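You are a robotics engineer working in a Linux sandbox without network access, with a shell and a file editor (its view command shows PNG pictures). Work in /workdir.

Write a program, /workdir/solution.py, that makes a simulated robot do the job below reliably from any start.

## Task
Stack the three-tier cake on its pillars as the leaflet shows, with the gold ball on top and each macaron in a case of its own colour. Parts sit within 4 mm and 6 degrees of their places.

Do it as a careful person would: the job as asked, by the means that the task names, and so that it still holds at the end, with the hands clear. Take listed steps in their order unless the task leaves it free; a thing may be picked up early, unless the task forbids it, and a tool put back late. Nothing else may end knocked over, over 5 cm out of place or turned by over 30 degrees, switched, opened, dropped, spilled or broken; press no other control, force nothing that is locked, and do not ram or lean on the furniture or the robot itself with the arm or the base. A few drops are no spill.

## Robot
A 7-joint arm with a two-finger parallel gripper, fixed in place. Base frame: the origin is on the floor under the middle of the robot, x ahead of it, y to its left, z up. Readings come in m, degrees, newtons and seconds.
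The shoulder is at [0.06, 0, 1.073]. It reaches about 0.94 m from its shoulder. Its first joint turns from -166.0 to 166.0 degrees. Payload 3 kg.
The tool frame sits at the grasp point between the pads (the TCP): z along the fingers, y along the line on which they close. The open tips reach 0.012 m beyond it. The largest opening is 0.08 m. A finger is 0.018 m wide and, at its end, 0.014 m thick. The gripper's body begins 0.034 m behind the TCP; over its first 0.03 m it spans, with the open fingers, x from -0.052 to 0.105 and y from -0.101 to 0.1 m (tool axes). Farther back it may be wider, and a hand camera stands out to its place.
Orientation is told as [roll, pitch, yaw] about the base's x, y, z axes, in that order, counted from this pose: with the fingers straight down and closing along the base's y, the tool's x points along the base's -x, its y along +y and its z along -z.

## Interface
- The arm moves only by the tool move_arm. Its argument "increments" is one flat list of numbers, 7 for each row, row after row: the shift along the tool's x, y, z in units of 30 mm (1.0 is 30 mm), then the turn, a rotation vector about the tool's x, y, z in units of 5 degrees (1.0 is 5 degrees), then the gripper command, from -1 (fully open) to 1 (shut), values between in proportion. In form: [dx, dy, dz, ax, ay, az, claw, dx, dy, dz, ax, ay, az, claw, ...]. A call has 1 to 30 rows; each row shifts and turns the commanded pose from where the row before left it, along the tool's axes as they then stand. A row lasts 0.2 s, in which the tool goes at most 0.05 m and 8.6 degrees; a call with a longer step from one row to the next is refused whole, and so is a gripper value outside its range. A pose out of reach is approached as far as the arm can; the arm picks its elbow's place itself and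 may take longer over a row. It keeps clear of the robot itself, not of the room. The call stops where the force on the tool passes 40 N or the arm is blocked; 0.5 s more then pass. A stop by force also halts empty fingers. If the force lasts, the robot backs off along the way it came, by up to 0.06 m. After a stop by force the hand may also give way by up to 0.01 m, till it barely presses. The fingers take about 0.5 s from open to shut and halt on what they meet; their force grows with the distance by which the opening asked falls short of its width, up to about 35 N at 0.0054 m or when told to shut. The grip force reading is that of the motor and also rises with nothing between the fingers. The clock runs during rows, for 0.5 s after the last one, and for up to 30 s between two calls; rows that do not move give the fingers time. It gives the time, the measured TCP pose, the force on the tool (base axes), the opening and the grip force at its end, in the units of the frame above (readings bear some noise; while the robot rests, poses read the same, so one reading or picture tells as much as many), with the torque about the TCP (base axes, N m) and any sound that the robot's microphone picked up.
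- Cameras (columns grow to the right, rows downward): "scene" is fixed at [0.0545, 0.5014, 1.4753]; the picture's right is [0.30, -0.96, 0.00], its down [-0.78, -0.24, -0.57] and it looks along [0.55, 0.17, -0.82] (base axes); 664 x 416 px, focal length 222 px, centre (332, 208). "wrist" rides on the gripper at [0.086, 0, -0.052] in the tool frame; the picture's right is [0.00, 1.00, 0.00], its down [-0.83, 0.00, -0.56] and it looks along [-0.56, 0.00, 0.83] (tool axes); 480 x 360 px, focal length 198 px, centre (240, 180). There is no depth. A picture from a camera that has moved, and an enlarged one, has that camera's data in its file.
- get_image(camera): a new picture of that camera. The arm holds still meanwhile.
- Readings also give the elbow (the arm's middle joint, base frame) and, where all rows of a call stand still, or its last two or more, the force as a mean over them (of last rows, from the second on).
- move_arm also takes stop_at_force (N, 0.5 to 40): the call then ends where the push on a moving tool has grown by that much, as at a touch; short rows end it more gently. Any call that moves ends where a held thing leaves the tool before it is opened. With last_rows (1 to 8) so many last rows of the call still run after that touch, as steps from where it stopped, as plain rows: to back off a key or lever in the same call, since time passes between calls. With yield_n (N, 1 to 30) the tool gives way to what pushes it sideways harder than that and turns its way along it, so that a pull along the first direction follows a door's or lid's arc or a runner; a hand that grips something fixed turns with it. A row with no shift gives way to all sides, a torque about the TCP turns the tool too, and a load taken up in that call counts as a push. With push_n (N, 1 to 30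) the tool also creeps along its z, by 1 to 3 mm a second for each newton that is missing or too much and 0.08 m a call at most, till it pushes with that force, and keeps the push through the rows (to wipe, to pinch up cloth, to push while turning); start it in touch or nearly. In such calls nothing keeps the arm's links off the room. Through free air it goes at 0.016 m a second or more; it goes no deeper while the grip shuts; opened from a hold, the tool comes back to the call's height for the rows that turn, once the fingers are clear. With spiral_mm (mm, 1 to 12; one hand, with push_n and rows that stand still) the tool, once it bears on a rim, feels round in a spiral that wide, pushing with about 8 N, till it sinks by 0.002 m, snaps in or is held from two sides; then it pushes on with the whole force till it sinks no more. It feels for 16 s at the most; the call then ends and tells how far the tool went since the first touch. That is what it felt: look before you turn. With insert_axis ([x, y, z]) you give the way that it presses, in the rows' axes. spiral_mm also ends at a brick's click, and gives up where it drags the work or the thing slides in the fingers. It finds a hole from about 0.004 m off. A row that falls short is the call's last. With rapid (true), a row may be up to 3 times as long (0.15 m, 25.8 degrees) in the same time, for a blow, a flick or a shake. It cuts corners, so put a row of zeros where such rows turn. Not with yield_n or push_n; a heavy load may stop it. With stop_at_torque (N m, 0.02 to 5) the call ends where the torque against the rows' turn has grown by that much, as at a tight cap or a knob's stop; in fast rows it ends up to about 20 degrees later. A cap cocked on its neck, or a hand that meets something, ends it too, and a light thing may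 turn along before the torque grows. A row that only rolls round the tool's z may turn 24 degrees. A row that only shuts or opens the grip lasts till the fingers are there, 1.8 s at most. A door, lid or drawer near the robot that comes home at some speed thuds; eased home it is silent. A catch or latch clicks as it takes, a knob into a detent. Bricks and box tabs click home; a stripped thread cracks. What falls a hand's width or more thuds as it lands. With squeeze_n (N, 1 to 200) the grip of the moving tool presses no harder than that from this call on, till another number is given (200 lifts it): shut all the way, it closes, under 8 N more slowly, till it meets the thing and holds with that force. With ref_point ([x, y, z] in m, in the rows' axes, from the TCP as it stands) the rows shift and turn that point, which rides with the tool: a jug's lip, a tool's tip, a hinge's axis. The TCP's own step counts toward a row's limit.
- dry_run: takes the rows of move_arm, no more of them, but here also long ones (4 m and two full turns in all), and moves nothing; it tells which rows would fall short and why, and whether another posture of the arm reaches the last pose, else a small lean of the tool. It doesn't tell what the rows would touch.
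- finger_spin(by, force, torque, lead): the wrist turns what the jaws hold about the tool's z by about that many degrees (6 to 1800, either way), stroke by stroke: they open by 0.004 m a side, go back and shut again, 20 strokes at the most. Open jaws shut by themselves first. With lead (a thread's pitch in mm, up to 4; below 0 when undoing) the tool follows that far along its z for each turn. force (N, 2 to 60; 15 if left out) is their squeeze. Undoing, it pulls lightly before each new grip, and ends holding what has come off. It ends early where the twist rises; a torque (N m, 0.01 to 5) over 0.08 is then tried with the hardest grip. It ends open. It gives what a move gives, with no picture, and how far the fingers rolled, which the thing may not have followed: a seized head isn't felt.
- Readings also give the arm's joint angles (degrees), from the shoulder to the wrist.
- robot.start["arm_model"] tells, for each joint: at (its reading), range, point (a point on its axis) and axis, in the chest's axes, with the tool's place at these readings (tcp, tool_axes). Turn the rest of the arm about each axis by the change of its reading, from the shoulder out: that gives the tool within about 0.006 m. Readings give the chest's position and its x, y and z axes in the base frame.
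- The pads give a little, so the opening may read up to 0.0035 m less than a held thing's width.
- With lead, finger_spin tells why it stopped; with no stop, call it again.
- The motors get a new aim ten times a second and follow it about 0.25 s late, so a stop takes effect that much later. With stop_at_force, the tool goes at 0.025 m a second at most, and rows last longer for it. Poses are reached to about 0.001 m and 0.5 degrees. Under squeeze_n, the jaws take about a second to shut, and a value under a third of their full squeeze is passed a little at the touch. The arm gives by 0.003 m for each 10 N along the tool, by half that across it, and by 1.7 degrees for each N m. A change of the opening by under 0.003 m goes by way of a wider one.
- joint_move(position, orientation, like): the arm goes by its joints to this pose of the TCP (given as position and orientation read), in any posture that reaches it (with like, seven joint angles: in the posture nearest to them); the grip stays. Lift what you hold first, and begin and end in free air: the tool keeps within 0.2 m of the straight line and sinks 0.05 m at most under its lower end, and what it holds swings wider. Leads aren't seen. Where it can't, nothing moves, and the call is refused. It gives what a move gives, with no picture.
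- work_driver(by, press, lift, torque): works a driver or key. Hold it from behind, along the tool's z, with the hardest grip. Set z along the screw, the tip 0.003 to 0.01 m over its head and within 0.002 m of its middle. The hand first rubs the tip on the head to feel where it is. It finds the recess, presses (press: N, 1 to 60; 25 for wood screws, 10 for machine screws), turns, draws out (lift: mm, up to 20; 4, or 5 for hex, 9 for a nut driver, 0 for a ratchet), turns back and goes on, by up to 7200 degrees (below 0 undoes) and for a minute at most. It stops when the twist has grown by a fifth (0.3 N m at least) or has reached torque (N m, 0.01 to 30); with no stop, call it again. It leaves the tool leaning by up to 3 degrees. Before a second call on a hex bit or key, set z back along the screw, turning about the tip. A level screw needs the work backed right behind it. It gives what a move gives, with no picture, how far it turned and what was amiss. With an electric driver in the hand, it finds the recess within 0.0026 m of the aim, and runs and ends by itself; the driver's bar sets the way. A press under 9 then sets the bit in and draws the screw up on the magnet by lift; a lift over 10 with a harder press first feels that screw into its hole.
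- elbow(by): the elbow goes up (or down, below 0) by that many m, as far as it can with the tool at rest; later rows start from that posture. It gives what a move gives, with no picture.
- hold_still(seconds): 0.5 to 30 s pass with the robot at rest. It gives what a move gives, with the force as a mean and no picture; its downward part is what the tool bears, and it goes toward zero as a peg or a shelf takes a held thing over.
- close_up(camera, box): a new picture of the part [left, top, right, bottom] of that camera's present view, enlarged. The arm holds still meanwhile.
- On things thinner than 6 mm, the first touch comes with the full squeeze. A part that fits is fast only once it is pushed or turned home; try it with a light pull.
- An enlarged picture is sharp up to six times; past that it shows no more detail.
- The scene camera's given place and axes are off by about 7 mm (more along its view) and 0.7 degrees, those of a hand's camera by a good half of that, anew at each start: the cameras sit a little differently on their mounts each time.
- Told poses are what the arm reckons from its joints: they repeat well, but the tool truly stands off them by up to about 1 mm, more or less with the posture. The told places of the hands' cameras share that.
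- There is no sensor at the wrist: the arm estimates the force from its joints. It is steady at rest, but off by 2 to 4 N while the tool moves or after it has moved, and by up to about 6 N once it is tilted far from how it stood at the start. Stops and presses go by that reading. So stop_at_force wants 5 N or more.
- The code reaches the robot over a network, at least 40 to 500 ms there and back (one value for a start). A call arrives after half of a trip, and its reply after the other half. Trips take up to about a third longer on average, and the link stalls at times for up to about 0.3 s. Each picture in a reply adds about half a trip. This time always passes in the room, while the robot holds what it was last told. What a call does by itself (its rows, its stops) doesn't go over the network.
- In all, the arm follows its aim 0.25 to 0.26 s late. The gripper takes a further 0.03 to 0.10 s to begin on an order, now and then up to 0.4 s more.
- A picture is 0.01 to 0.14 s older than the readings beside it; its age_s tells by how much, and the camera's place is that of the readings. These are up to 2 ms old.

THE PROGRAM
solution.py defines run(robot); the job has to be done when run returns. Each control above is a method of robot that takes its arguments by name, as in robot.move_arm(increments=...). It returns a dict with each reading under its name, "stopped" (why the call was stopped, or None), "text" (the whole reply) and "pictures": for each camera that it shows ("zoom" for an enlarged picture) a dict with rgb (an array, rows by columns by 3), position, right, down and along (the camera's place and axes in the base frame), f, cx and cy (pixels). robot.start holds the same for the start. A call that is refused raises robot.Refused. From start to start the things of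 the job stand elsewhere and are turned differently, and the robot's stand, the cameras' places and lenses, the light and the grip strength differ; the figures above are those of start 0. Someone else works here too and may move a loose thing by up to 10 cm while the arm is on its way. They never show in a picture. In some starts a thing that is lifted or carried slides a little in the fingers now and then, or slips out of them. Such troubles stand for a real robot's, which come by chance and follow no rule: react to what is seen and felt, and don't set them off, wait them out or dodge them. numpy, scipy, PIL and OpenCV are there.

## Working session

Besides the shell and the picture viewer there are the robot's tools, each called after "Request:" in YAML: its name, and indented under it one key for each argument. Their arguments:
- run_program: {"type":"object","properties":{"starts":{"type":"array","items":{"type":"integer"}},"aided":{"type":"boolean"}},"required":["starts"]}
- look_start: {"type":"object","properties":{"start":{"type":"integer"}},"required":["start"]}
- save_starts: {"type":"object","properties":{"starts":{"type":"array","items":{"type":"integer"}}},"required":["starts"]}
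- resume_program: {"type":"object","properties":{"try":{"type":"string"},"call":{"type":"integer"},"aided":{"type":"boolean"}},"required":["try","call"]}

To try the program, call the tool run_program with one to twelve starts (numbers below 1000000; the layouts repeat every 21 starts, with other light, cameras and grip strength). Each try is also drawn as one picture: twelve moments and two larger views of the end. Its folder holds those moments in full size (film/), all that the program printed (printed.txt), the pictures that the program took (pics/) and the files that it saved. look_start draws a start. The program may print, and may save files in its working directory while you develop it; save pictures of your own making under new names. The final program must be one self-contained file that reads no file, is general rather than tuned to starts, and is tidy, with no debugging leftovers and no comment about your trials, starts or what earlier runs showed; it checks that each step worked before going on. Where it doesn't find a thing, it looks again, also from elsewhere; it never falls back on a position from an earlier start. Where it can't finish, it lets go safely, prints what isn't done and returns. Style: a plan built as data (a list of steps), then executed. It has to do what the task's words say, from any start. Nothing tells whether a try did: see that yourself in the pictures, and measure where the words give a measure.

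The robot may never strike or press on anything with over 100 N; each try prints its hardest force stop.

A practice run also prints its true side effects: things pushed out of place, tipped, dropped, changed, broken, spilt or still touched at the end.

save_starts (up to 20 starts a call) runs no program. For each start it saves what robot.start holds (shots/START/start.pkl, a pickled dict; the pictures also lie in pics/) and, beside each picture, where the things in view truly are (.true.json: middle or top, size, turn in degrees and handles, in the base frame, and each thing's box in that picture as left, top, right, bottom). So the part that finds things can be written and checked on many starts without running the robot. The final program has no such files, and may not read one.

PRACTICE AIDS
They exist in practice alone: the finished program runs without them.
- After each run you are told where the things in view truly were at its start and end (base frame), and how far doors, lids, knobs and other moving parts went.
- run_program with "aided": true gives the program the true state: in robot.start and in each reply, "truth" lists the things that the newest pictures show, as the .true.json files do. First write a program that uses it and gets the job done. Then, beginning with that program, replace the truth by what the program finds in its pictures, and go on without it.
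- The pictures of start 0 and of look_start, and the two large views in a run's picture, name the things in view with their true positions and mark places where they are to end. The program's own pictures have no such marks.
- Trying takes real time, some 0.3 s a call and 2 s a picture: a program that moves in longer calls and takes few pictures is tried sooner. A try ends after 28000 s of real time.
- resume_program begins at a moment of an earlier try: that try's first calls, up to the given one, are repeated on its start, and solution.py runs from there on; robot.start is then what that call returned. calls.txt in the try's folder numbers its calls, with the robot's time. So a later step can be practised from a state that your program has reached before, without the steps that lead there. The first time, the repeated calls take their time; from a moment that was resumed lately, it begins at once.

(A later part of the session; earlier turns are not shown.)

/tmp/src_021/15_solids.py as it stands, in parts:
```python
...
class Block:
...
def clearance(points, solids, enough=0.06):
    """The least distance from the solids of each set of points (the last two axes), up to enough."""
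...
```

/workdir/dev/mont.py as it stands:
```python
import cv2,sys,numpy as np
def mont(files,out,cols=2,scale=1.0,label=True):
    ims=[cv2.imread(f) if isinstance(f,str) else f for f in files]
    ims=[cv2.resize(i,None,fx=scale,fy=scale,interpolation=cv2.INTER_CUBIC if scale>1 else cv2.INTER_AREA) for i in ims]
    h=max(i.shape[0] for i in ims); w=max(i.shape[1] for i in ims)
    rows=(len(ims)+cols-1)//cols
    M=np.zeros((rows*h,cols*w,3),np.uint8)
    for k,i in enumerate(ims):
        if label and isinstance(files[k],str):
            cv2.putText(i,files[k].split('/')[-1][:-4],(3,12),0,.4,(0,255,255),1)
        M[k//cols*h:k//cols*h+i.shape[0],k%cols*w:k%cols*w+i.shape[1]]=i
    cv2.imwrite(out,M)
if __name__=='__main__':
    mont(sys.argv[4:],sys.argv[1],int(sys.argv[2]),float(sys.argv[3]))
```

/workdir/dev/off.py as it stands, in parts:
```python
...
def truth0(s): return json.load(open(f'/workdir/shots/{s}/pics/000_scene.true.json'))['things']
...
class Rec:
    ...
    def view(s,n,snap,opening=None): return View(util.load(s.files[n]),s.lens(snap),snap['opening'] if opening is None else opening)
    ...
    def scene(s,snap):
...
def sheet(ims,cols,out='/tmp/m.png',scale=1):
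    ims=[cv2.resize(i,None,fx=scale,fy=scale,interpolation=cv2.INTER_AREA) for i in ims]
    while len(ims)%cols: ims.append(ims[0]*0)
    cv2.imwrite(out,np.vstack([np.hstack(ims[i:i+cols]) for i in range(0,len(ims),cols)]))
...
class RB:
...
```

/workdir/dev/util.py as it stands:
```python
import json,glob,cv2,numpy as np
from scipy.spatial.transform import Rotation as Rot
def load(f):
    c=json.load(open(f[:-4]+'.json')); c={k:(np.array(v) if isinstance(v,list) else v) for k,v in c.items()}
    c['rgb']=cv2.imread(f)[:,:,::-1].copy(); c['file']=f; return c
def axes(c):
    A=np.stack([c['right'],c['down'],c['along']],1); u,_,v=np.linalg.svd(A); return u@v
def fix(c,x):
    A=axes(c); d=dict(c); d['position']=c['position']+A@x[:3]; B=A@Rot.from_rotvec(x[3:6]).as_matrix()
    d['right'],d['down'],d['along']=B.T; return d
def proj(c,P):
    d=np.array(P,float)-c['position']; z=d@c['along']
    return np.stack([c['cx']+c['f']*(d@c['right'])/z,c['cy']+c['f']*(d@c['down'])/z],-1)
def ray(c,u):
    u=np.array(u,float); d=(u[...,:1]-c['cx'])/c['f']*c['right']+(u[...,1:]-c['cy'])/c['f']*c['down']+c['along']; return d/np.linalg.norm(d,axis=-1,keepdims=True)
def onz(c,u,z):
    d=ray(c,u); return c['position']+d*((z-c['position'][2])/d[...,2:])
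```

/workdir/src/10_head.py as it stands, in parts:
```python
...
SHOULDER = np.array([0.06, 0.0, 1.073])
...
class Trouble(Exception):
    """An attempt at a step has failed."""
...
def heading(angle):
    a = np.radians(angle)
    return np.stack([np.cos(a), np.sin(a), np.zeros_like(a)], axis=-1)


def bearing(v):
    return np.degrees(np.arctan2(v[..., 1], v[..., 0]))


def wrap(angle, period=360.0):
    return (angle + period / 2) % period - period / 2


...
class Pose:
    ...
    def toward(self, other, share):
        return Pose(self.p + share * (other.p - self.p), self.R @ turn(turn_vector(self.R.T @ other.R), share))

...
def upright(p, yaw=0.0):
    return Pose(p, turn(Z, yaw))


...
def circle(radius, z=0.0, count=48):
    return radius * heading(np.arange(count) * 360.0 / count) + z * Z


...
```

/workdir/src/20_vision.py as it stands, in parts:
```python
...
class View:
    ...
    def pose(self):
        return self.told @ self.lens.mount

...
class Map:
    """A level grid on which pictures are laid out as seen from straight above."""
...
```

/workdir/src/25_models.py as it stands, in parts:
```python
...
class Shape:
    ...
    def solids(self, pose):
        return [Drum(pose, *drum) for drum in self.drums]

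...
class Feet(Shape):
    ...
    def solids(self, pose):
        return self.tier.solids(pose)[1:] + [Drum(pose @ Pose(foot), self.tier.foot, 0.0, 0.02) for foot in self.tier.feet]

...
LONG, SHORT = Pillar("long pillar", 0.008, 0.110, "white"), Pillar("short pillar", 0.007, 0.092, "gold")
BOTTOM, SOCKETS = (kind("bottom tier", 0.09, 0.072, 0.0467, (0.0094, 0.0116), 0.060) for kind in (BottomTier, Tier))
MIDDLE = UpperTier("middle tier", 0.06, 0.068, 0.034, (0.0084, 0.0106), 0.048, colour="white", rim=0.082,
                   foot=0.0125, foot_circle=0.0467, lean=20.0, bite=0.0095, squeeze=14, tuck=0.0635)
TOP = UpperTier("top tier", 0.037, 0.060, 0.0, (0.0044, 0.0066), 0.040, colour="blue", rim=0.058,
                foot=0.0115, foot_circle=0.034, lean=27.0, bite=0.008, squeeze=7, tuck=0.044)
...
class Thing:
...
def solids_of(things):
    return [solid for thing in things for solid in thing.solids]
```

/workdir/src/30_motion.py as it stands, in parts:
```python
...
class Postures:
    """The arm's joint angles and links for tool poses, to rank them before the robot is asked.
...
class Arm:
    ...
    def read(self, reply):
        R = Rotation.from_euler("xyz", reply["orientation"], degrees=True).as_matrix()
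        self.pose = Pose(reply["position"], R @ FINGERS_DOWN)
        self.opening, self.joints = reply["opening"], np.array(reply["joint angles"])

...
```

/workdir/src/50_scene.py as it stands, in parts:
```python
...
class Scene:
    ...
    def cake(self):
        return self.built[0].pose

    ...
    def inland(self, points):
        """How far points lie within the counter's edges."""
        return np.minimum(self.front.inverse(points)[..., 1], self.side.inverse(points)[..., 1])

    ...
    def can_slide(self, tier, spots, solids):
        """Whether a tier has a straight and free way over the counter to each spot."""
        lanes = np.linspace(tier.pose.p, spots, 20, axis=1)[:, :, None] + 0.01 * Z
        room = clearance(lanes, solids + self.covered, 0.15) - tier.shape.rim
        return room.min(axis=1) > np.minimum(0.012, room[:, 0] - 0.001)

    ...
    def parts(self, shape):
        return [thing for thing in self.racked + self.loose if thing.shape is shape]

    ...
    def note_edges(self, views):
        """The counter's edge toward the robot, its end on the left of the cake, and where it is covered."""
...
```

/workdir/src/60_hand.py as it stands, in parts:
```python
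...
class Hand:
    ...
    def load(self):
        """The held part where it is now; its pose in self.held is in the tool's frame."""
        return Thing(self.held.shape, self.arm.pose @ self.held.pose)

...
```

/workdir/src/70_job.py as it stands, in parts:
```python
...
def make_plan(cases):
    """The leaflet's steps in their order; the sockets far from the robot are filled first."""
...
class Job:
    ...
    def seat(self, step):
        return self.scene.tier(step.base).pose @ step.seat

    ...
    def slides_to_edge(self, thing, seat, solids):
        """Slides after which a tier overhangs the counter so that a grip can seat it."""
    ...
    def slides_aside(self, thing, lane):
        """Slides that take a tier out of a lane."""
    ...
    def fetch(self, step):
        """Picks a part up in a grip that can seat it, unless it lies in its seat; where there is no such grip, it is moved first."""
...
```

```bash
cd /workdir; cat src/40_find.py src/60_hand.py
```

```text
# ----------------------------------------------------------------------------------------- finders

def chart_below(view, height, step=0.002):
    """A map of what a view shows steeply enough."""
    drop = view.pose.p[2] - height
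    return Map(flat(view.pose.p) + height * Z, min(1.2 * drop + 0.03, 0.55), step)


def spot_cake(view, counter):
    """Where a large blue disc stands on gold, roughly."""
    chart = Map(flat(SHOULDER) + (counter + 0.05) * Z, 1.0, 0.005)
    blue, shown = chart.draw(view, "blue")
    gold = chart.draw(view, "gold")[0] * shown
    score = np.minimum(chart.mean(blue * shown > 0.5, 0, 0.08), 1.5 * chart.mean(gold > 0.5, 0.095, 0.16))
    return [flat(p) + counter * Z for p, _ in chart.peaks([score], 0.22, 0.3, 1)]


def spot_sockets(tier, view, chart, least=0.45):
    """Poses at which a tier's four dark sockets show on a map at the height of its top."""
    light, shown = chart.draw(view, "light")
    inner, outer = tier.ring
    darkness = np.tanh(2 * (chart.mean(light, inner, outer + 0.002) - chart.mean(light, 0, inner - 0.003))) * shown
    darkness = cv2.GaussianBlur(np.sqrt(np.maximum(darkness, 0)), (0, 0), 0.0012 / chart.step)
    yaws = range(0, 90, 3)
    scores = [np.prod([slid_image(darkness, turn(Z, yaw) @ socket / chart.step) for socket in tier.sockets], axis=0) ** 0.5
              for yaw in yaws]
    return [upright(p - tier.height * Z, yaws[k]) for p, k in chart.peaks(scores, least, 0.08, 2)]


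def spot_discs(view, colour, height, radius, cake):
    """Where patches of a colour and size lie off the cake board."""
    chart = chart_below(view, height)
    tint = np.prod(chart.draw(view, colour), axis=0) * (np.linalg.norm(flat(chart.points - cake.p), axis=2) > BOTTOM.BOARD + 0.004)
    score = chart.mean(tint, 0, radius) - 2.4 * chart.mean(tint, 1.7 * radius + 0.01, 1.7 * radius + 0.018)
    return [p for p, _ in chart.peaks([score], 0.3, 2.6 * radius, 16)]


def spot_slate(view, counter):
    """Points of the counter that something flat and dark covers."""
    chart = chart_below(view, counter, 0.01)
    light, shown = chart.draw(view, "light")
    return chart.points[chart.mean((light < -0.4) * shown * (chart.draw(view, "blue")[0] < 0.3), 0, 0.025) > 0.8]


def spot_rack(view, counter):
    chart = chart_below(view, counter + 0.025, 0.004)
    wood = np.prod(chart.draw(view, "wood"), axis=0)
    length, width, _ = np.subtract(RACK.HIGH, RACK.LOW)
    yaws = range(0, 180, 4)
    scores = [2.2 * chart.bar(wood, yaw, length, width) - 2.0 * chart.bar(wood, yaw, length + 0.04, width + 0.04) for yaw in yaws]
    return [upright(flat(p) + counter * Z, yaws[k]) for p, k in chart.peaks(scores, 0.25, 0.15, 2)]


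def evidence_of(shape, view, height, known):
    """A picture of how much each pixel looks like the middle of a part; what the known bodies cover counts as unseen."""
    width = shape.width * view.f / (view.pose.p[2] - height)
    tint = cv2.GaussianBlur(view.channel(shape.colour), (0, 0), width / 5)
    evidence = tint * np.max([view.standing_out(scale * width, len(shape.core) > 1) for scale in (1.0, 1.6)], axis=0)
    for body in known:
        outline = cv2.convexHull(np.int32(np.clip(view.project(body), -3000, 3000)))
        cv2.polylines(cv2.fillConvexPoly(evidence, outline, UNSEEN), [outline], True, UNSEEN, 4)
    return np.where(view.channel("free") > 0, evidence, np.float32(UNSEEN))


def spot_strays(shape, views, centre, known, solids, most=5):
    """Poses near a point of the counter at which a part stands out in all views, and rests on the counter or the solids."""
    pictures = [evidence_of(shape, view, centre[2] + 0.03, known) for view in views]

    def evidence(points):
        grids = (np.float32(view.project(points)).reshape(len(points), -1, 2) for view in views)
        seen = [cv2.remap(picture, grid, None, cv2.INTER_LINEAR, borderValue=UNSEEN) for picture, grid in zip(pictures, grids)]
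        return (np.prod(np.add(seen, 0.1), axis=0) ** (1 / len(views))).reshape(points.shape[:-1])

    def gaps(points):
        return np.minimum(clearance(points[..., None, :], solids), points[..., 2] - centre[2]) - shape.width / 2

    def cores(axes):
        return cells[:, None, None] + axes[..., None, :] * shape.core[:, None]

    cells = centre + np.stack(np.meshgrid(span(0.25, 0.004), span(0.25, 0.004), np.arange(0.008, 0.33, 0.004)), axis=-1)
    cells = cells.reshape(-1, 3)[np.argsort(-evidence(cells).ravel())[:60000]]
    cells = cells[np.abs(gaps(cells) - shape.core[-1] / 2) < shape.core[-1] / 2 + 0.3 * shape.width][:5000]
    if not len(cells):
        return []
    axes = directions(600)[:300 if len(shape.core) > 1 else 1]
    axes = axes[np.argsort(-evidence(cores(axes)).mean(axis=2) - (axes[:, 2] == 1), axis=1)[:, :6]]
    gap, half = gaps(cores(axes)), len(shape.core) // 2
    rests = (gap[..., :half + 1].min(axis=2) < 0.005) & ((gap[..., half:].min(axis=2) < 0.005) | (axes[..., 2] == 1))
    scores, found = evidence(cores(axes)).mean(axis=2) * rests * (gap.min(axis=2) > -0.3 * shape.width), []
    while len(found) < most and scores.max() > 0.25:
        cell, axis = np.unravel_index(scores.argmax(), scores.shape)
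        found.append(shape.centred(cells[cell], pointing(axes[cell, axis])))
        scores[clearance(cells[:, None], shape.solids(found[-1])) < 0.006] = 0
    return found


def measure_stray(shape, views, guess, solids, rounds=1):
    """Measures a part of which little more than the place is known."""
    gauge, pose = Gauge(shape, views, solids), guess
    for _ in range(rounds):
        rough = gauge.hunt(pose, (5, 5, 4, 7, 7, 7))
        rivals = sorted(shape.lookalikes(rough), key=lambda rival: -gauge.contrast(rival, 0.002))[:3]
        starts = [pose, rough] + [gauge.hunt(rival, (2, 2, 2, 4, 4, 4), (0.002, 0.0012), 600) for rival in rivals]
        pose, support = max((gauge.fit(start, (4, 4, 4, 6, 6, 6)) for start in starts), key=lambda found: found[1])
    return pose if isinstance(shape, Tier) else min(shape.variants(pose), key=lambda variant: variant.lean).unspun, support


def measure_rack(view, guess, solids):
    """The rack's pose, turned so that its row of gold pillars is where the picture has it."""
    gauge = Gauge(RACK, [view], solids)
    start = gauge.search(guess, (span(9, 3), span(9, 3), [0], [0], [0], span(6, 2)), 0.003)
    pose, support = gauge.fit(guess, (10, 10, 0, 0, 0, 6), start=start)

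    def gold_row(candidate):
        tops = np.array([(candidate @ place)(z * Z) for shape, place in RACK.stock() if shape is SHORT for z in (0.07, 0.08, 0.09)])
        return view.sample("yellow", view.project(tops)).mean()

    return max((pose, pose @ spin(180)), key=gold_row), support


def measure_loose(shape, views, guess, solids, reach=0.009):
    """Measures a part that rests near a guessed pose."""
    gauge, shifts = Gauge(shape, views, solids), span(reach * 1e3, 1.5)
    start = gauge.search(guess, (shifts, shifts, [0], [0], [0], [0]), 0.0015)
    if isinstance(shape, Tier):
        return gauge.fit(guess, (10, 10, 1, 0.7, 0.7, 4 * (len(shape.sockets) > 1)), start=start)
    return gauge.fit(guess, (10, 10, 2.5, 5, 5, 5), start=start)


def measure_ball(views, centre, solids):
    """Measures a ball that lies on its stick, whichever way that points."""
    axes = turn(Y, 74.0)
    guess, gauge = Pose(centre - axes @ BALL.middle, axes), Gauge(BALL, views, solids)
    poses = [guess.turned(turn(Z, yaw), centre) for yaw in range(0, 360, 20)]
    starts = [gauge.search(pose, (span(4, 2), span(4, 2), [0], [0], [0], span(10, 2.5)), 0.0015) for pose in poses]
    ranked = sorted((gauge.changed(pose, start) for pose, start in zip(poses, starts)), key=gauge.contrast)
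    return max((gauge.fit(pose, (10, 10, 2.5, 4, 4, 8)) for pose in ranked[-2:]), key=lambda found: found[1])


def find_stick(gauge, pose):
    """The ball's pose, turned to where its stick shows clearly, if it does anywhere."""
    rival = max(BALL.lookalikes(pose), key=gauge.contrast)
    return rival if gauge.contrast(rival) - gauge.contrast(pose) > 12 * len(gauge.views) else pose


def measure_feet(tier, views, pose, solids):
    """The tier's pose, turned to where low views show its feet."""
    gauge = Gauge(Feet(tier), views, solids)
    guess = max((pose @ spin(yaw) for yaw in np.arange(-45, 45, 2.0)), key=lambda p: gauge.contrast(p, 0.001))
    seen, support = gauge.fit(guess, (0.7, 0.7, 0.5, 0, 0, 3), (0.0015, 0.0008))
    return pose @ spin(seen.yaw - pose.yaw), support


def landmarks(views):
    """Points in space of the features that two views share."""
    sift, seen, points = cv2.SIFT_create(1500, contrastThreshold=0.015), [], [np.zeros((0, 3))]
    for view in views:
        grey, free = (cv2.resize(np.uint8(image), None, fx=2, fy=2, interpolation=cv2.INTER_CUBIC)
                      for image in (view.rgb.mean(axis=2), view.channel("free")))
        keys, marks = sift.detectAndCompute(grey, free)
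        if len(keys) > 10:
            seen.append((view.pose.p, view.ray((np.array([key.pt for key in keys]) - 0.5) / 2), marks))
    for (a, rays_a, marks_a), (b, rays_b, marks_b) in itertools.combinations(seen, 2):
        pairs = np.array([(m.queryIdx, m.trainIdx) for m, n in cv2.BFMatcher().knnMatch(marks_a, marks_b, k=2)
                          if m.distance < 0.8 * n.distance], int).reshape(-1, 2)
        u, v = rays_a[pairs[:, 0]], rays_b[pairs[:, 1]]
        normal = np.cross(u, v)
        size = np.maximum(np.sum(normal * normal, axis=1), 1e-9)
        s, t = (np.sum(np.cross(b - a, ray) * normal, axis=1) / size for ray in (v, u))
        p, q = a + s[:, None] * u, b + t[:, None] * v
        points.append(((p + q) / 2)[(np.linalg.norm(p - q, axis=1) < 0.003) & (size > 0.02) & (s > 0.1) & (t > 0.1)])
    return np.vstack(points)


def find_leaflet(views, cake):
    """The pose of the steep, printed sheet behind the cake, or None."""
    points = landmarks(views)
    points = points[(points[:, 2] > cake.p[2] + 0.025) & (np.linalg.norm(flat(points - cake.p), axis=1) > 0.17)]
    if len(points) < 40:
        return None
    a, b, c = points[np.random.default_rng(0).integers(len(points), size=(3, 1500))]
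    normals = unit(np.cross(b - a, c - a))
    on_plane = np.abs(normals @ points.T - np.sum(normals * a, axis=1)[:, None]) < 0.004
    points = points[on_plane[np.argmax(on_plane.sum(axis=1) * (np.linalg.norm(flat(normals), axis=1) > 0.6))]]
    if len(points) < 40:
        return None
    middle = points.mean(axis=0)
    normal = np.linalg.svd(points - middle, full_matrices=False)[2][2]
    normal = normal * np.sign(normal @ (SHOULDER - middle))
    along = unit(np.cross(Z, normal))
    up = np.cross(normal, along)
    guess = Pose(middle - up * (middle[2] - cake.p[2]) / up[2], np.column_stack([along, up, normal]))
    gauge = Gauge(LEAFLET, views, frame=guess.R)
    return gauge.changed(guess, gauge.search(guess, (span(120, 2), [0], [0], [0], [0], [0]), 0.004))


def find_brink(views, solids, origin, yaws, stretch):
    """The clearest edge of the counter that has one of these directions, some way out from a point on the counter."""
    found = []
    for yaw, distance in itertools.product(yaws, (0.2, 0.35, 0.5)):
        guess = upright(origin - distance * heading(yaw + 90), yaw)
        gauge = Gauge(Brink(*stretch), views, solids, guess.R)
        turns = span(8, 1) if len(yaws) > 1 else [0]
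        found.append(gauge.changed(guess, gauge.search(guess, ([0], span(80, 4), [0], [0], [0], turns), 0.006)))
    fits = [Gauge(gauge.shape, views, solids, pose.R).fit(pose, (0, 6, 0, 0, 0, len(yaws) > 1), (0.008, 0.004))
            for pose in sorted(found, key=lambda pose: gauge.contrast(pose, 0.006))[-6:]]
    return max((pose for pose, support in fits if support > 0.45), key=lambda pose: gauge.contrast(pose, 0.006), default=None)


def calibrate(lens, views, cake):
    """Finds how the hand camera sits, and with it the bottom tier, from views of the sockets."""
    traces, clear = [], 0
    for view in views:
        gauge = Gauge(SOCKETS, [view])
        for rough in spot_sockets(BOTTOM, view, Map(cake(BOTTOM.height * Z), 0.1, 0.001), 0.2)[:1]:
            rough = upright(rough.p, cake.yaw + wrap(rough.yaw - cake.yaw, 90))
            seen, support = gauge.fit(rough, (9, 9, 9, 1, 1, 3), (0.002, 0.0012, 0.0007))
            if support > 0.7:
                traces, clear = traces + [(edge, trace(edge, seen, 0.0006)) for edge in gauge.edges(seen)], clear + 1
    if clear < 4:
        raise Trouble("the bottom tier's sockets aren't clear in the pictures")

    def apply(values):
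        lens.mount = Pose(values[:3] / 1e3, turn(values[3:6]))
        return upright(cake.p + values[6:9] / 1e3, cake.yaw + values[9])

    doubt, values = np.array([4, 4, 6, 0.4, 0.4, 0.4, 50, 50, 50, 10]), np.zeros(10)
    for near in (5.0, 0.4):
        values = least_squares(lambda v: np.r_[misses(apply(v), traces), 0.3 * v / doubt], values,
                               loss="soft_l1", f_scale=near).x
    if np.median(np.abs(misses(apply(values), traces))) > 0.4:
        raise Trouble("the views of the bottom tier disagree")
    return apply(values)


def counter_colour(view, centre):
    points = np.vstack([circle(radius, 0.0, 120) for radius in np.arange(0.165, 0.25, 0.01)]) + centre
    pixels = view.project(points)
    u, v = pixels[view.shows(pixels)].round().astype(int).T
    colours = view.rgb[v, u]
    colours = colours[colours.sum(axis=1) > np.percentile(colours.sum(axis=1), 35)]
    return np.float32(np.median(colours, axis=0))


def read_cases(view, cake):
    """The colour of each of the six cases and its place on the bottom tier; yellow is what is neither pink nor teal."""
    def tints(first):
        places = BOTTOM.CASE_CIRCLE * heading(first + 60.0 * np.arange(6)) + BOTTOM.BOARD_TOP * Z
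        pixels = view.project(cake(places[:, None] + circle(0.012, 0.0, 12)))
        return places, np.array([view.sample(colour, pixels).mean(axis=1) for colour in ("pink", "teal")])

    places, shares = max((tints(first) for first in (15.0, 45.0)), key=lambda found: found[1].sum())
    colours = [("pink", "teal")[share.argmax()] if share.max() > 0.3 else "yellow" for share in shares.T]
    if any(colours.count(colour) != 2 for colour in MACARONS):
        raise Trouble("the cases' colours aren't clear")
    return list(zip(colours, places))


# -------------------------------------------------------------------------------------------- hand

class Hand:
    """Plans and makes the moves of the hand, its camera and what it holds, clear of the scene."""

    def __init__(self, robot, scene):
        self.robot, self.scene, self.arm = robot, scene, Arm(robot)
        self.lens = Lens(np.median(robot.start["pictures"]["wrist"]["rgb"].reshape(-1, 3), axis=0))
        self.held = self.grip = None

    @property
    def load(self):
        """The held part where it is now; its pose in self.held is in the tool's frame."""
        return Thing(self.held.shape, self.arm.pose @ self.held.pose)

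    def skin(self):
        load = [self.held.pose(self.held.shape.skin)] if self.held else []
        return np.vstack([HAND_SKIN, finger_skin(self.arm.opening)] + load)

    def seen_as(self, shape):
        """What the hand camera sees of a part between the fingers."""
        return Profile(shape) if isinstance(shape, UpperTier) and angle_between(self.arm.pose.axis, -Z) > 60 else shape

    def room(self, poses, skin, solids, floor=0.0):
        """How far the skin stays from the solids, and from a floor over the counter, in each pose."""
        points = np.array([pose(skin) for pose in poses]).reshape(-1, len(skin), 3)
        return np.minimum(clearance(points, solids), self.scene.above_counter(points).min(axis=1) - floor)

    def elbow_room(self, poses, solids):
        """How far the arm's links stay from the solids and the counter, however the elbow swivels on the way."""
        links = np.concatenate([Postures(poses, swivel).links for swivel in (-30, 0, 30)], axis=1)
        return np.minimum(clearance(links, solids, 0.12), self.scene.above_counter(links).min(axis=1)) - Postures.LINK_RADIUS

    def strain(self, poses):
        """The arm's strain in each pose; being near the scene camera adds to it."""
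        postures = Postures(poses)
        return postures.strain + 2.0 * (clearance(postures.links, [self.scene.scene_camera], 0.1) < Postures.LINK_RADIUS)

    def rate(self, poses, opening, solids):
        """The cost of working in each pose with the fingers at an opening."""
        costs = self.strain(poses) + np.square(np.degrees(np.arccos(np.clip([-pose.axis[2] for pose in poses], -1, 1))) / 45)
        for gauge, least, ample in ((lambda left: self.room(left, finger_skin(opening), solids, -0.001), 0.001, 0.008),
                                    (lambda left: self.room(left, HAND_SKIN, solids), 0.003, 0.025),
                                    (lambda left: self.elbow_room(left, solids), 0.005, 0.04)):
            left = np.flatnonzero(np.isfinite(costs))
            if len(left):
                room = gauge([poses[k] for k in left])
                costs[left] += np.where(room > least, 3 * np.square(np.maximum(1 - room / ample, 0)), np.inf)
        return costs

    def detour(self, poses):
        """How long the way to each pose is, roughly."""
        q = Postures([self.arm.aim] + poses).angles
        return np.linalg.norm([pose.p - self.arm.aim.p for pose in poses], axis=1) / 0.5 + np.abs(q[1:, 6] - q[0, 6]) / 300

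    def routes(self, goal, margin):
        """Ways that clear the scene: the straight one, and the lowest ones up, across and down, some of them bowed."""
        start, skin, solids = self.arm.aim, self.skin(), self.scene.solids()

        def room(poses, floor=0.0):
            return np.minimum(self.room(poses, skin, solids, floor), self.elbow_room(poses, solids))

        def raised(end, height, pull):
            radius = apart(end.p, SHOULDER)
            outward = np.clip(radius - pull, min(radius, 0.42), max(radius, 0.68)) - radius
            return end.shifted(max(height - end.p[2], 0) * Z + outward * unit(flat(end.p - SHOULDER)))

        ends = np.minimum(room([start, goal]), margin) - 0.003
        direct = line(start, goal)
        distance, angle = start.gap(goal)
        floor, least = (0.0, ends.min()) if distance < 0.03 and angle < 15 else (0.03, margin)
        if room(direct, floor).min() > least:
            yield direct
        for pull in (0.0, 0.08, -0.06, 0.18):
            for height in np.arange(min(start.p[2], goal.p[2]), CEILING + 0.02, 0.02):
                a, b = (raised(end, height, pull) for end in (start, goal))
                legs = line(start, a), line(a, b), line(b, goal)
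                if room([a] + legs[1], 0.03).min() > margin and all(room(leg).min() > end for leg, end in zip(legs[::2], ends)):
                    yield legs[0] + legs[1] + legs[2]
                    break

    def travel(self, *goals):
        """Goes to the first of the poses to which there is a way, and gives its number; ways that strain the wrist come last."""
        arm, speed = self.arm, self.held.shape.speed if self.held else Shape.speed
        for easy, margins in ((True, (0.02, 0.008)), (False, (0.012,))):
            for (number, goal), margin in itertools.product(enumerate(goals), margins):
                for path in self.routes(goal, margin):
                    postures = Postures(path)
                    if postures.bent and np.isfinite(postures.strain).all() == easy and arm.can_follow(path):
                        arm.move(path, speed, rest=2)
                        self.settle()
                        return number
        raise NoWay("there is no clear way to the next pose")

    def settle(self):
        self.arm.right_elbow(not self.held and self.room([self.arm.aim], self.skin(), self.scene.solids())[0] > 0.04)

    def rise(self, height, speed=0.06):
        self.arm.move([self.arm.aim.shifted(min(height, CEILING - self.arm.aim.p[2]) * Z)], speed)

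    def picture(self):
        return View(self.robot.get_image(camera="wrist")["pictures"]["wrist"], self.lens, self.arm.opening)

    def close_up(self, thing, margin=0.014):
        """An enlarged picture of the part of the view that holds a thing."""
        camera = self.arm.pose @ CAMERA @ self.lens.mount
        whole = self.robot.start["pictures"]["wrist"]
        size = np.array(whole["rgb"].shape[1::-1])
        local = camera.inverse(thing.pose(thing.shape.skin))
        pixels = np.clip(size / 2 + whole["f"] * local[:, :2] / np.maximum(local[:, 2:], 0.01), 0, size)
        border = margin * whole["f"] / max(np.median(local[:, 2]), 0.08)
        half = size / 2 * np.clip(((np.ptp(pixels, axis=0) + 2 * border) / size).max(), 1 / 6, 1)
        centre = np.clip((pixels.min(axis=0) + pixels.max(axis=0)) / 2, half, size - half)
        reply = self.robot.close_up(camera="wrist", box=[int(round(v)) for v in (*(centre - half), *(centre + half))])
        return View(reply["pictures"]["zoom"], self.lens, self.arm.opening)

    def viewing_costs(self, poses):
        solids = self.scene.solids()
        room = np.minimum(self.room(poses, self.skin(), solids), self.elbow_room(poses, solids))
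        return np.where((room > 0.022) & (np.array([pose.p[2] for pose in poses]) <= CEILING), self.strain(poses), np.inf)

    def look_at(self, thing, distance=0.22, slant=18.0, avoid=None):
        """Brings the camera to where it has a free view of a thing, if asked from another side than before."""
        point, poses, costs = thing.middle, [], []
        for side, off_axis, steeper, farther in itertools.product(range(-90, 200, 30), (12, 26, 42, 56), (-12, 0, 8), (1.0, 1.35)):
            yaw, angle = azimuth(point) + side, slant + steeper
            back = np.cos(np.radians(angle)) * Z - np.sin(np.radians(angle)) * heading(yaw)
            poses.append(camera_at(point + distance * farther * back, hand_axes(yaw, off_axis - angle)))
            costs.append(abs(steeper) * slant / 700 + farther + abs(off_axis - 26) / 50
                         + (2 * (angle_between(back, avoid - point) < 15) if avoid is not None else 0))
        costs = np.array(costs) + self.detour(poses) + self.viewing_costs(poses)
        marks, others, order = thing.pose(thing.shape.skin[::3]), self.scene.solids(thing), cheapest(costs, 60)
        for k in order:
            costs[k] += 6 * hidden(marks, poses[k](CAMERA.p), others).mean()
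        self.travel(*(poses[k] for k in sorted(order, key=costs.__getitem__)[:5]))

    def view_from_above(self, point, height=0.46):
        """A wide view from over a point, or from as near to it as the arm gets."""
        direction, radius = azimuth(point), np.clip(apart(point, SHOULDER), 0.3, 0.62)
        choices = np.array(list(itertools.product((0.0, -0.04, -0.08, -0.13, 0.05), (0.0, -0.04, 0.04), (0, -30, 30))))
        poses = [camera_at(flat(SHOULDER) + (radius + out) * heading(direction) + (self.scene.counter + height + up) * Z,
                           hand_axes(direction + side, 18)) for out, up, side in choices]
        self.travel(*(poses[k] for k in cheapest(np.abs(choices) @ [30, 40, 0.05] + self.viewing_costs(poses), 5)))
        return self.picture()
```

```bash
cd /workdir; cat dev/t_plan.py dev/off.py dev/t_held.py; ls runs
```

```text
exec(open('/workdir/dev/off.py').read())
np.set_printoptions(precision=0,suppress=True)
class RB:
    def __init__(s,st): s.start=st
for s in range(10):
    R=Rec(f'runs/012_start{s}'); it=[i for i in R.items if i['name']=='survey'][0]; sn=it['after']; sc=R.scene(sn); cake=sc.cake
    V=[R.view(n,sn) for n in range(sn['pic']-4,sn['pic']+1)]
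    sc.note_edges(V)
    job=Job(RB(pickle.load(open(f'shots/{s}/start.pkl','rb')))); job.scene=job.hand.scene=sc
    plan=make_plan([('pink',BOTTOM.CASE_CIRCLE*heading(15+60.*k)+.012*Z) for k in range(6)])
    sc.loose=[t for t in sc.loose if not isinstance(t.shape,Macaron)]
    sc.built+=[Thing(p.shape,cake@p.seat) for p in plan[:10]]
    seat=cake@plan[10].seat; mid=sc.parts(MIDDLE)[0]; top=sc.parts(TOP)[0]
    C=upright(cake.p,-45).inverse
    t=time.time(); out=[f'{s} mid {C(mid.pose.p)[:2]*1e3} top {C(top.pose.p)[:2]*1e3}']
    job.locate=lambda sh:(sc.parts(sh)[0],None)
    def pk(th,v,g): out.append(f'grips {len(g)}'); job.th=th
    def pd(pl): job.th.pose=pl[0]; out.append(f'{job.th.shape.name[:4]}->{C(job.th.middle)[:2]*1e3}')
    def sl(th,v,pl,g):
        out.append(f'drag {bearing(C.R@th.pose.R@g.pose.p):.0f} to {C(pl.p)[:2]*1e3} turn {wrap(pl.yaw-th.pose.yaw):.0f} q {Postures([pl@g.pose]).angles[0][3:6]}'); th.pose=pl
    job.pick_up=pk; job.put_down=pd; job.slide=sl
    try: job.fetch(plan[10])
    except Trouble as e: out.append(str(e))
    print(*out,round(time.time()-t))
    ball=sc.parts(BALL)
    if ball:
        t=time.time(); sc.racked=sc.racked[:1]
        sc.loose=ball; b=ball[0]; m=Thing(MIDDLE,seat); tp=Thing(TOP,seat@plan[15].seat); sc.built+=[m,tp]
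        out=[f'   ball {C(b.middle)[:2]*1e3}']
        try: job.fetch(plan[16])
        except Trouble as e: out.append(str(e))
        print(*out,round(time.time()-t))
import sys,glob,json,time,pickle; sys.path.insert(0,'/workdir/dev')
for f in sorted(glob.glob('/workdir/src/[1-8]*.py')): exec(compile(open(f).read(),f,'exec'))
import util
from mont import mont
np.set_printoptions(precision=4,suppress=True,linewidth=170)
def truth0(s): return json.load(open(f'/workdir/shots/{s}/pics/000_scene.true.json'))['things']
def canvas(view,scale=1): return cv2.resize(np.uint8(view.rgb[:,:,::-1]),None,fx=scale,fy=scale,interpolation=cv2.INTER_CUBIC)
def overlay(view,shape,pose,scale=1,col=(0,255,0),im=None,solids=()):
    if im is None: im=canvas(view,scale)
    for e in Gauge(shape,[view],solids).edges(pose):
        for u in view.project(pose(e.points)): cv2.circle(im,tuple(np.int32(((u+.5)*scale-.5)*8)),5,col,-1,cv2.LINE_AA,3)
    return im
def survey_views(s):
    cal=pickle.load(open('/workdir/dev/cals.pkl','rb'))[s]
    lens=Lens(cal[2]); lens.mount=Pose(cal[0],cal[1])
    fs=sorted(glob.glob(f'/workdir/runs/009_start{s}/pics/*.png'))
    V=[View(util.load(f),lens,.08) for f in fs[1:]]
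    return V,upright(cal[3],cal[4])

SHAPES={s.name:s for s in [*MACARONS.values(),LONG,SHORT,BOTTOM,MIDDLE,TOP,BALL,RACK]}
class Rec:
    def __init__(s,d):
        s.d=d; r=pickle.load(open(d+'/rec.pkl','rb')); s.items=r['items']; s.truth=r['truth']; s.start=r.get('start')
        s.files=[f for f in sorted(glob.glob(d+'/pics/*.png'),key=lambda f:int(f.split('/')[-1].split('_')[0])) if not f.split('/')[-1].startswith('000')]
    def lens(s,snap):
        l=Lens(snap['white']); l.mount=Pose(*snap['mount']); return l
    def view(s,n,snap,opening=None): return View(util.load(s.files[n]),s.lens(snap),snap['opening'] if opening is None else opening)
    def un(s,x,snap):
        if isinstance(x,list): return [s.un(y,snap) for y in x]
        if isinstance(x,tuple):
            if x[0]=='view': return s.view(x[1],snap,x[2])
            if x[0]=='pose': return Pose(*x[1])
            if x[0]=='thing': return Thing(SHAPES[x[1]],Pose(*x[2]))
            if x[0]=='shape': return SHAPES[x[1]]
        return x
    def scene(s,snap):
        sc=Scene.__new__(Scene); sc.counter=snap['counter']; sc.fixtures=[]; sc.covered=[]
        for k,d in snap['fixtures']:
            f=globals()[k].__new__(globals()[k]); f.__dict__.update(d)
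            if k=='Block': f.corners=Pose(f.centre,f.axes)(box_skin(*zip(-f.half,f.half),1.0)); sc.fixtures.append(f)
        sc.scene_camera=Drum(Pose([0,3,3]),.05,0,.1); sc.cases=snap.get('cases') or next((i['result'] for i in s.items if i['name']=='survey' and 'result' in i),[])
        for g in ('built','racked','loose'): setattr(sc,g,[Thing(SHAPES[n],Pose(*p)) for n,p in snap[g]])
        sc.front,sc.side=(snap.get(k) and Pose(*snap[k]) for k in ('front','side'))
        return sc
    def true(s,n,shape,near):
        T=[t for t in s.truth[n] if t['name']==shape.name.replace('gold ','chocolate ')]
        return min(T,key=lambda t:np.linalg.norm(np.array(t['centre'])-near)) if T else None
def sheet(ims,cols,out='/tmp/m.png',scale=1):
    ims=[cv2.resize(i,None,fx=scale,fy=scale,interpolation=cv2.INTER_AREA) for i in ims]
    while len(ims)%cols: ims.append(ims[0]*0)
    cv2.imwrite(out,np.vstack([np.hstack(ims[i:i+cols]) for i in range(0,len(ims),cols)]))
np.set_printoptions(precision=0,suppress=True)
class RB:
    def __init__(s,st): s.start=st
def mk(R,sn,s):
    job=Job(RB(pickle.load(open(f'shots/{s}/start.pkl','rb')))); job.scene=job.hand.scene=R.scene(sn)
    job.arm.aim=Pose(*sn['aim']); job.arm.pose=Pose(*sn['pose']); job.arm.opening=sn['opening']
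    if sn['held']: job.hand.held=Thing(SHAPES[sn['held'][0][0]],Pose(*sn['held'][0][1]))
    job.hand.lens=R.lens(sn)
    return job
exec(open('/workdir/dev/off.py').read())
np.set_printoptions(precision=1)
rows=[]
for d in sorted(glob.glob('runs/017_start*')):
    R=Rec(d); offs=[]
    for it in R.items:
        if it['name']=='check' and 'pillar' in it['args'][1][1] and 'after' in it:
            th=R.un(it['args_after'][1],it['after']); t=R.true(it['after']['pic'],th.shape,th.middle); offs.append(th.middle-t['centre'])
    if not offs: continue
    off=np.median(offs,0); first=None
    for it in R.items:
        if it['name']=='grasp' and 'after' in it: first=it['after']['held'][0]; k=0
        if it['name']=='measure_held' and 'after' in it and 'pillar' in first[0]:
            k+=1
            if k!=2: continue
            sn=it['before']; v=R.view(it['after']['pic'],sn); h=Thing(SHAPES[first[0]],Pose(*first[1])); tool=Pose(*sn['pose']); g=tool@h.pose; t=R.true(it['after']['pic'],h.shape,g(h.shape.middle))
            G=Gauge(h.shape,[v],frame=v.tool.R,pivot=h.pose.inverse.p); xh=unit(flat(tool.R[:,0]))
            def e(p): q=p(h.shape.middle)-t['centre']-off; return [q@xh*1e3,q[2]*1e3]
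            row=[*e(g),*e(tool@Pose(*it['after']['held'][0][1]))]
            for play in ((1,1,2,1,1.5,1),(.1,1,2,1,1.5,1),(.1,1,2,1,.1,1),(.02,1,2,1,.02,1)):
                p,s=G.fit(g,play); p2,s2=G.fit(G.changed(g,G.search(g,([0],[0],span(27,1.5),[0],[0],[0]),.001)),play)
                row+=e(p2 if s2>s+.05 else p)
            rows.append(row); print(d[-1],h.shape.name[:5],int(angle_between(tool.axis,-Z)),t['tilt'],np.array(row))
print(np.sqrt(np.mean(np.square(rows),0)))
002_start3
003_start3
004_start0
005_start0
006_start0
006_start3
007_start3
008_start0
009_start0
009_start1
009_start2
009_start3
009_start4
009_start5
009_start6
009_start7
009_start8
009_start9
010_start3
011_start0
011_start5
012_start0
012_start1
012_start2
012_start3
012_start4
012_start5
012_start6
012_start7
012_start8
012_start9
013_start0
013_start3
013_start5
014_start3
014_start5
015_start0
015_start1
015_start3
015_start5
015_start7
015_start8
016_start1
016_start7
017_start0
017_start1
017_start3
017_start4
017_start7
017_start9
018_start0
019_start21
019_start22
019_start23
019_start24
019_start26
019_start27
019_start29
019_start30
020_start23
021_start0
021_start1
021_start23
021_start27
021_start3
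021_start4
021_start5
021_start8
```

```bash
cd /workdir; cat > dev/t_plan.py <<'E'
exec(open('/workdir/dev/off.py').read())
import multiprocessing as mp
np.set_printoptions(precision=0,suppress=True)
def one(s):
    R=Rec(f'runs/012_start{s}'); it=[i for i in R.items if i['name']=='survey'][0]; sn=it['after']; sc=R.scene(sn); cake=sc.cake
    V=[R.view(n,sn) for n in range(sn['pic']-4,sn['pic']+1)]
    t=time.process_time(); sc.note_edges(V); res=[]
    C=upright(cake.p,-45).inverse
    res.append(f'{s} edges front {C(sc.front.p)[1]*1e3:.0f} {sc.front.yaw:.1f} side {C(sc.side.p)[0]*1e3:.0f} ({time.process_time()-t:.0f})')
    job=Job(RB(pickle.load(open(f'shots/{s}/start.pkl','rb')))); job.scene=job.hand.scene=sc
    plan=make_plan([('pink',BOTTOM.CASE_CIRCLE*heading(15+60.*k)+.012*Z) for k in range(6)])
    sc.loose=[t for t in sc.loose if not isinstance(t.shape,Macaron)]
    sc.built+=[Thing(p.shape,cake@p.seat) for p in plan[:10]]; sc.racked=[t for t in sc.racked if t.shape is not LONG]
    mid=sc.parts(MIDDLE)[0]; top=sc.parts(TOP)[0]
    tr=[x for x in truth0(s) if x['name']=='top tier']
    if tr: top.pose=upright(top.pose.p,tr[0]['yaw']+45)
    F=sc.front.inverse
    out=[f'   mid {F(mid.pose.p)[:2]*1e3} top {F(top.pose.p)[:2]*1e3}']
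    job.locate=lambda sh:(sc.parts(sh)[0],None)
    job.find_feet=lambda th:None
    def pk(th,v,g): out.append(f'grips {len(g)} q {Postures([th.pose@g[0].pose]).angles[0][3:7]}' if g else 'NO GRIPS'); job.th=th
    def pd(pl): job.th.pose=pl[0]; out.append(f'{job.th.shape.name[:4]}->{F(job.th.middle)[:2]*1e3}')
    def sl(th,v,plans):
        if not plans: raise Trouble('no plans')
        pl,g=plans[0]
        out.append(f'| {th.shape.name[:3]} drag {bearing(C.R@th.pose.R@g.pose.p):.0f} to {F(pl.p)[:2]*1e3} turn {wrap(pl.yaw-th.pose.yaw):.0f} ({len(plans)})'); th.pose=pl
    job.pick_up=pk; job.put_down=pd; job.slide=sl
    for k in (10,15,16):
        t=time.process_time()
        try: job.fetch(plan[k])
        except (Trouble,IndexError) as e: out.append('TROUBLE '+str(e))
        res.append(' '.join(out)+f' [{time.process_time()-t:.0f}s]'); out=['      '+plan[min(k+5,16)].shape.name]
        sh=plan[k].shape
        sc.loose=[t for t in sc.loose if t.shape is not sh]; sc.built.append(Thing(sh,job.seat(plan[k])))
        if k==10: sc.built+=[Thing(p.shape,job.seat(p)) for p in plan[11:15]]; sc.racked=sc.racked[:1]
    return '\n'.join(res)
with mp.Pool(2) as p:
    for r in p.imap(one,[int(a) for a in sys.argv[1:]] or range(10)): print(r,flush=True)
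E
OMP_NUM_THREADS=1 python3 dev/t_plan.py
```

```text
0 edges front -199 -45.0 side -493 (2)
   mid [-346.  268.] top [-293.   75.] TROUBLE it has no free way to the counter's edge [10s]
      top tier | top drag -80 to [-218.   27.] turn 0 (60) grips 6 q [126. -83.  91.  84.] [2s]
      gold ball grips 1 q [ 123. -106.   18.  -45.] [0s]
1 edges front -198 -45.2 side -494 (2)
   mid [-256.  277.] top [-370.  110.] | top drag -111 to [-434.   60.] turn 0 (98) | mid drag -99 to [-256.   47.] turn 8 (119) grips 2 q [ 112.  -85.   91. -105.] [9s]
      top tier | top drag 1 to [-164.   27.] turn 8 (46) grips 6 q [130. -91.  90.  87.] [3s]
      gold ball grips 6 q [121.  -0.  27.  19.] gold->[552. 108.] grips 3 q [ 61. -15.  93. -18.] [2s]
2 edges front -199 -44.8 side -492 (2)
   mid [-315.  253.] top [-286.   68.] | top drag -143 to [-427.   69.] turn 0 (36) | mid drag -82 to [-255.   46.] turn -15 (94) grips 4 q [ 130. -111.   89.   87.] [10s]
      top tier | top drag -30 to [-202.   27.] turn 8 (72) grips 6 q [121. -87.  91.  81.] [3s]
      gold ball grips 6 q [119.   4.  39.   8.] gold->[513. 148.] grips 4 q [84.  5. 84.  5.] [2s]
3 edges front -199 -45.0 side -493 (2)
   mid [-296.  257.] top [-322.   72.] | top drag 174 to [-464.  199.] turn 0 (4) | mid drag -115 to [-341.   47.] turn 15 (70) grips 2 q [129. -83.  91.  86.] [10s]
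      top tier | top drag -6 to [-209.   27.] turn -15 (63) grips 6 q [148. -96.  91. -78.] [3s]
      gold ball grips 5 q [49. 43. 53. 81.] gold->[-300.  164.] grips 4 q [84.  3. 84.  3.] [2s]
4 edges front -199 -45.1 side -495 (2)
   mid [-343.  278.] top [-373.   95.] | mid drag -34 to [-208.   47.] turn 8 (37) grips 2 q [135. -89.  90. -89.] [2s]
      top tier | top drag -18 to [-148.   27.] turn 8 (40) grips 2 q [140. -87.  90.  94.] [2s]
      gold ball grips 4 q [72.  5. 91.  5.] [0s]
5 edges front -199 -44.9 side -493 (2)
   mid [-327.  264.] top [-326.   77.] TROUBLE it has no free way to the counter's edge [8s]
      top tier | top drag -22 to [-131.   27.] turn 0 (31) grips 4 q [127. -71.  92.  85.] [2s]
      gold ball grips 6 q [122.  -5.  25. -36.] gold->[549. 120.] grips 3 q [66. -0. 93. -0.] [2s]
6 edges front -199 -45.1 side -494 (2)
   mid [-267.  267.] top [-363.   92.] | top drag -153 to [-448.  163.] turn 0 (2) | mid drag -121 to [-312.   46.] turn 8 (143) grips 2 q [123. -87.  90. -98.] [11s]
      top tier | top drag 5 to [-193.   27.] turn -15 (46) grips 6 q [144. -99.  91.  98.] [2s]
      gold ball grips 6 q [ 48.  31.  42. 111.] gold->[-277.  114.] grips 4 q [87.  9. 82.  9.] [2s]
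7 edges front -199 -44.9 side -496 (2)
   mid [-316.  284.] top [-294.   99.] | top drag -164 to [-450.   57.] turn 0 (95) | mid drag -97 to [-286.   47.] turn 8 (86) grips 2 q [128. -89.  90. -95.] [11s]
      top tier | top drag 16 to [-195.   27.] turn -22 (30) grips 4 q [ 146. -102.   92.   99.] [2s]
      gold ball grips 4 q [44. 56. 32. 98.] gold->[-277.  115.] grips 4 q [87.  9. 82.  9.] [2s]
8 edges front -198 -44.8 side -492 (2)
   mid [-337.  278.] top [-290.  104.] | top drag -159 to [-432.   62.] turn 0 (58) | mid drag -80 to [-187.   47.] turn -22 (77) grips 2 q [ 145. -108.   93.  -81.] [10s]
      top tier | top drag -2 to [-177.   27.] turn 0 (50) grips 6 q [123. -74.  92.  82.] [3s]
      gold ball grips 6 q [ 58.   2.  55. -56.] gold->[563. 119.] grips 3 q [61. -1. 95. -1.] [2s]
9 edges front -199 -45.0 side -494 (2)
   mid [-307.  280.] top [-258.   64.] | top drag -124 to [-449.   57.] turn 0 (16) | mid drag -98 to [-292.   46.] turn 0 (107) grips 4 q [108. -91.  90.  72.] [10s]
      top tier | top drag -11 to [-209.   27.] turn 0 (47) grips 6 q [ 131. -107.   89.   87.] [2s]
      gold ball grips 6 q [113.   3.  28. -33.] gold->[515. 114.] grips 4 q [73.  4. 89.  5.] [2s]
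```

```bash
cd /workdir; cat > /tmp/dbg.py <<'E'
exec(open('/workdir/dev/t_plan.py').read().split('def one')[0])
ims=[]
for s in (0,5,3,6):
    R=Rec(f'runs/012_start{s}'); it=[i for i in R.items if i['name']=='survey'][0]; sn=it['after']; sc=R.scene(sn); cake=sc.cake
    V=[R.view(n,sn) for n in range(sn['pic']-4,sn['pic']+1)]; sc.note_edges(V)
    job=Job(RB(pickle.load(open(f'shots/{s}/start.pkl','rb')))); job.scene=job.hand.scene=sc
    plan=make_plan([('pink',BOTTOM.CASE_CIRCLE*heading(15+60.*k)+.012*Z) for k in range(6)])
    sc.loose=[t for t in sc.loose if not isinstance(t.shape,Macaron)]
    sc.built+=[Thing(p.shape,cake@p.seat) for p in plan[:10]]; sc.racked=[t for t in sc.racked if t.shape is not LONG]
    mid=sc.parts(MIDDLE)[0]; top=sc.parts(TOP)[0]; F=sc.front.inverse; seat=job.seat(plan[10])
    xs=np.arange(-.6,.3,.002); ys=np.arange(.6,-.1,-.002); P=sc.front(np.stack(np.broadcast_arrays(xs[None],ys[:,None],0.),-1).reshape(-1,3)).reshape(len(ys),len(xs),3)
    im=np.full((len(ys),len(xs),3),255,np.uint8); im[sc.inland(P)<0]=150
    for z,c in ((.02,(0,0,200)),(.08,(0,0,0)),(.2,(200,0,0))): im[clearance((P+z*Z)[:,:,None],sc.solids())<0]=c
    px=lambda p:(int((F(p)[0]+.6)/.002),int((.6-F(p)[1])/.002))
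    plans=job.slides_to_edge(mid,seat,sc.solids(*sc.loose))
    print(s,len(plans),'shoulder',F(SHOULDER)*1e3,[(t.shape.name,F(t.middle)[:2]*1e3) for t in sc.loose])
    for place,grip in plans[:40:4]:
        stages=[mid.pose.toward(place,sh) for sh in np.linspace(0,1,12)]
        lane=solids_of(Thing(MIDDLE,st) for st in stages)+[Block(st@grip.pose,(-0.025,-0.1,-0.08),(0.025,0.1,0.0)) for st in stages]
        spots=Map(top.pose.p,0.25,0.01).points.reshape(-1,3); solids=sc.solids(top)
        room=clearance(spots[:,None]+0.01*Z,solids+lane,0.2)-TOP.rim
        ok=(room>0.018)&(sc.inland(spots)>0.05)&sc.can_slide(top,spots,solids)
        print('  ',F(place.p)[:2]*1e3,bearing(F.R@mid.pose.R@grip.pose.p).round(),ok.sum(),len(job.slides_aside(top,lane)))
        cv2.circle(im,px(place.p),41,(0,160,0),1)
    for p in spots[ok]: cv2.circle(im,px(p),1,(255,0,255),-1)
    ims.append(im)
sheet(ims,2)
E
OMP_NUM_THREADS=1 python3 /tmp/dbg.py
```

```text
0 165 shoulder [ 127. -298.  333.] [('gold ball', array([400., 186.])), ('middle tier', array([-346.,  268.])), ('top tier', array([-293.,   75.]))]
   [-271.   46.] -93.0 0 0
   [-271.   46.] -93.0 0 0
   [-256.   46.] -93.0 0 0
   [-256.   46.] -93.0 0 0
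   [-241.   46.] -93.0 0 0
   [-271.   46.] -115.0 0 0
   [-226.   46.] -93.0 0 0
   [-256.   46.] -115.0 0 0
   [-211.   46.] -93.0 0 0
   [-241.   46.] -115.0 0 0
5 145 shoulder [ 126. -300.  332.] [('gold ball', array([354., 217.])), ('middle tier', array([-327.,  264.])), ('top tier', array([-326.,   78.]))]
   [-252.   46.] -93.0 0 0
   [-222.   46.] -93.0 0 0
   [-207.   47.] -93.0 0 0
   [-222.   46.] -116.0 0 0
   [-207.   47.] -116.0 0 0
   [-222.   46.] -116.0 0 0
   [-207.   47.] -93.0 0 0
   [-267.   47.] -116.0 0 0
   [-237.   47.] -116.0 0 0
   [-252.   46.] -116.0 0 0
3 122 shoulder [-102. -349.  333.] [('gold ball', array([144., 429.])), ('middle tier', array([-296.,  257.])), ('top tier', array([-322.,   72.]))]
   [-356.   46.] -137.0 0 0
   [-356.   46.] -137.0 0 0
   [-356.   46.] -115.0 0 0
   [-341.   47.] -115.0 0 0
   [-326.   46.] -115.0 1 4
   [-311.   46.] -115.0 5 32
   [-356.   46.] -115.0 0 0
   [-296.   46.] -115.0 9 57
   [-356.   46.] -160.0 0 0
   [-356.   46.] -160.0 0 0
6 176 shoulder [  14. -348.  333.] [('gold ball', array([317., 433.])), ('middle tier', array([-267.,  267.])), ('top tier', array([-363.,   92.]))]
   [-327.   46.] -121.0 14 0
   [-297.   46.] -121.0 24 8
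   [-267.   46.] -121.0 31 6
   [-327.   46.] -143.0 7 0
   [-237.   46.] -121.0 31 6
   [-282.   46.] -121.0 27 6
   [-297.   46.] -143.0 7 0
   [-297.   46.] -98.0 28 24
   [-282.   46.] -98.0 46 120
   [-327.   46.] -98.0 14 0
```

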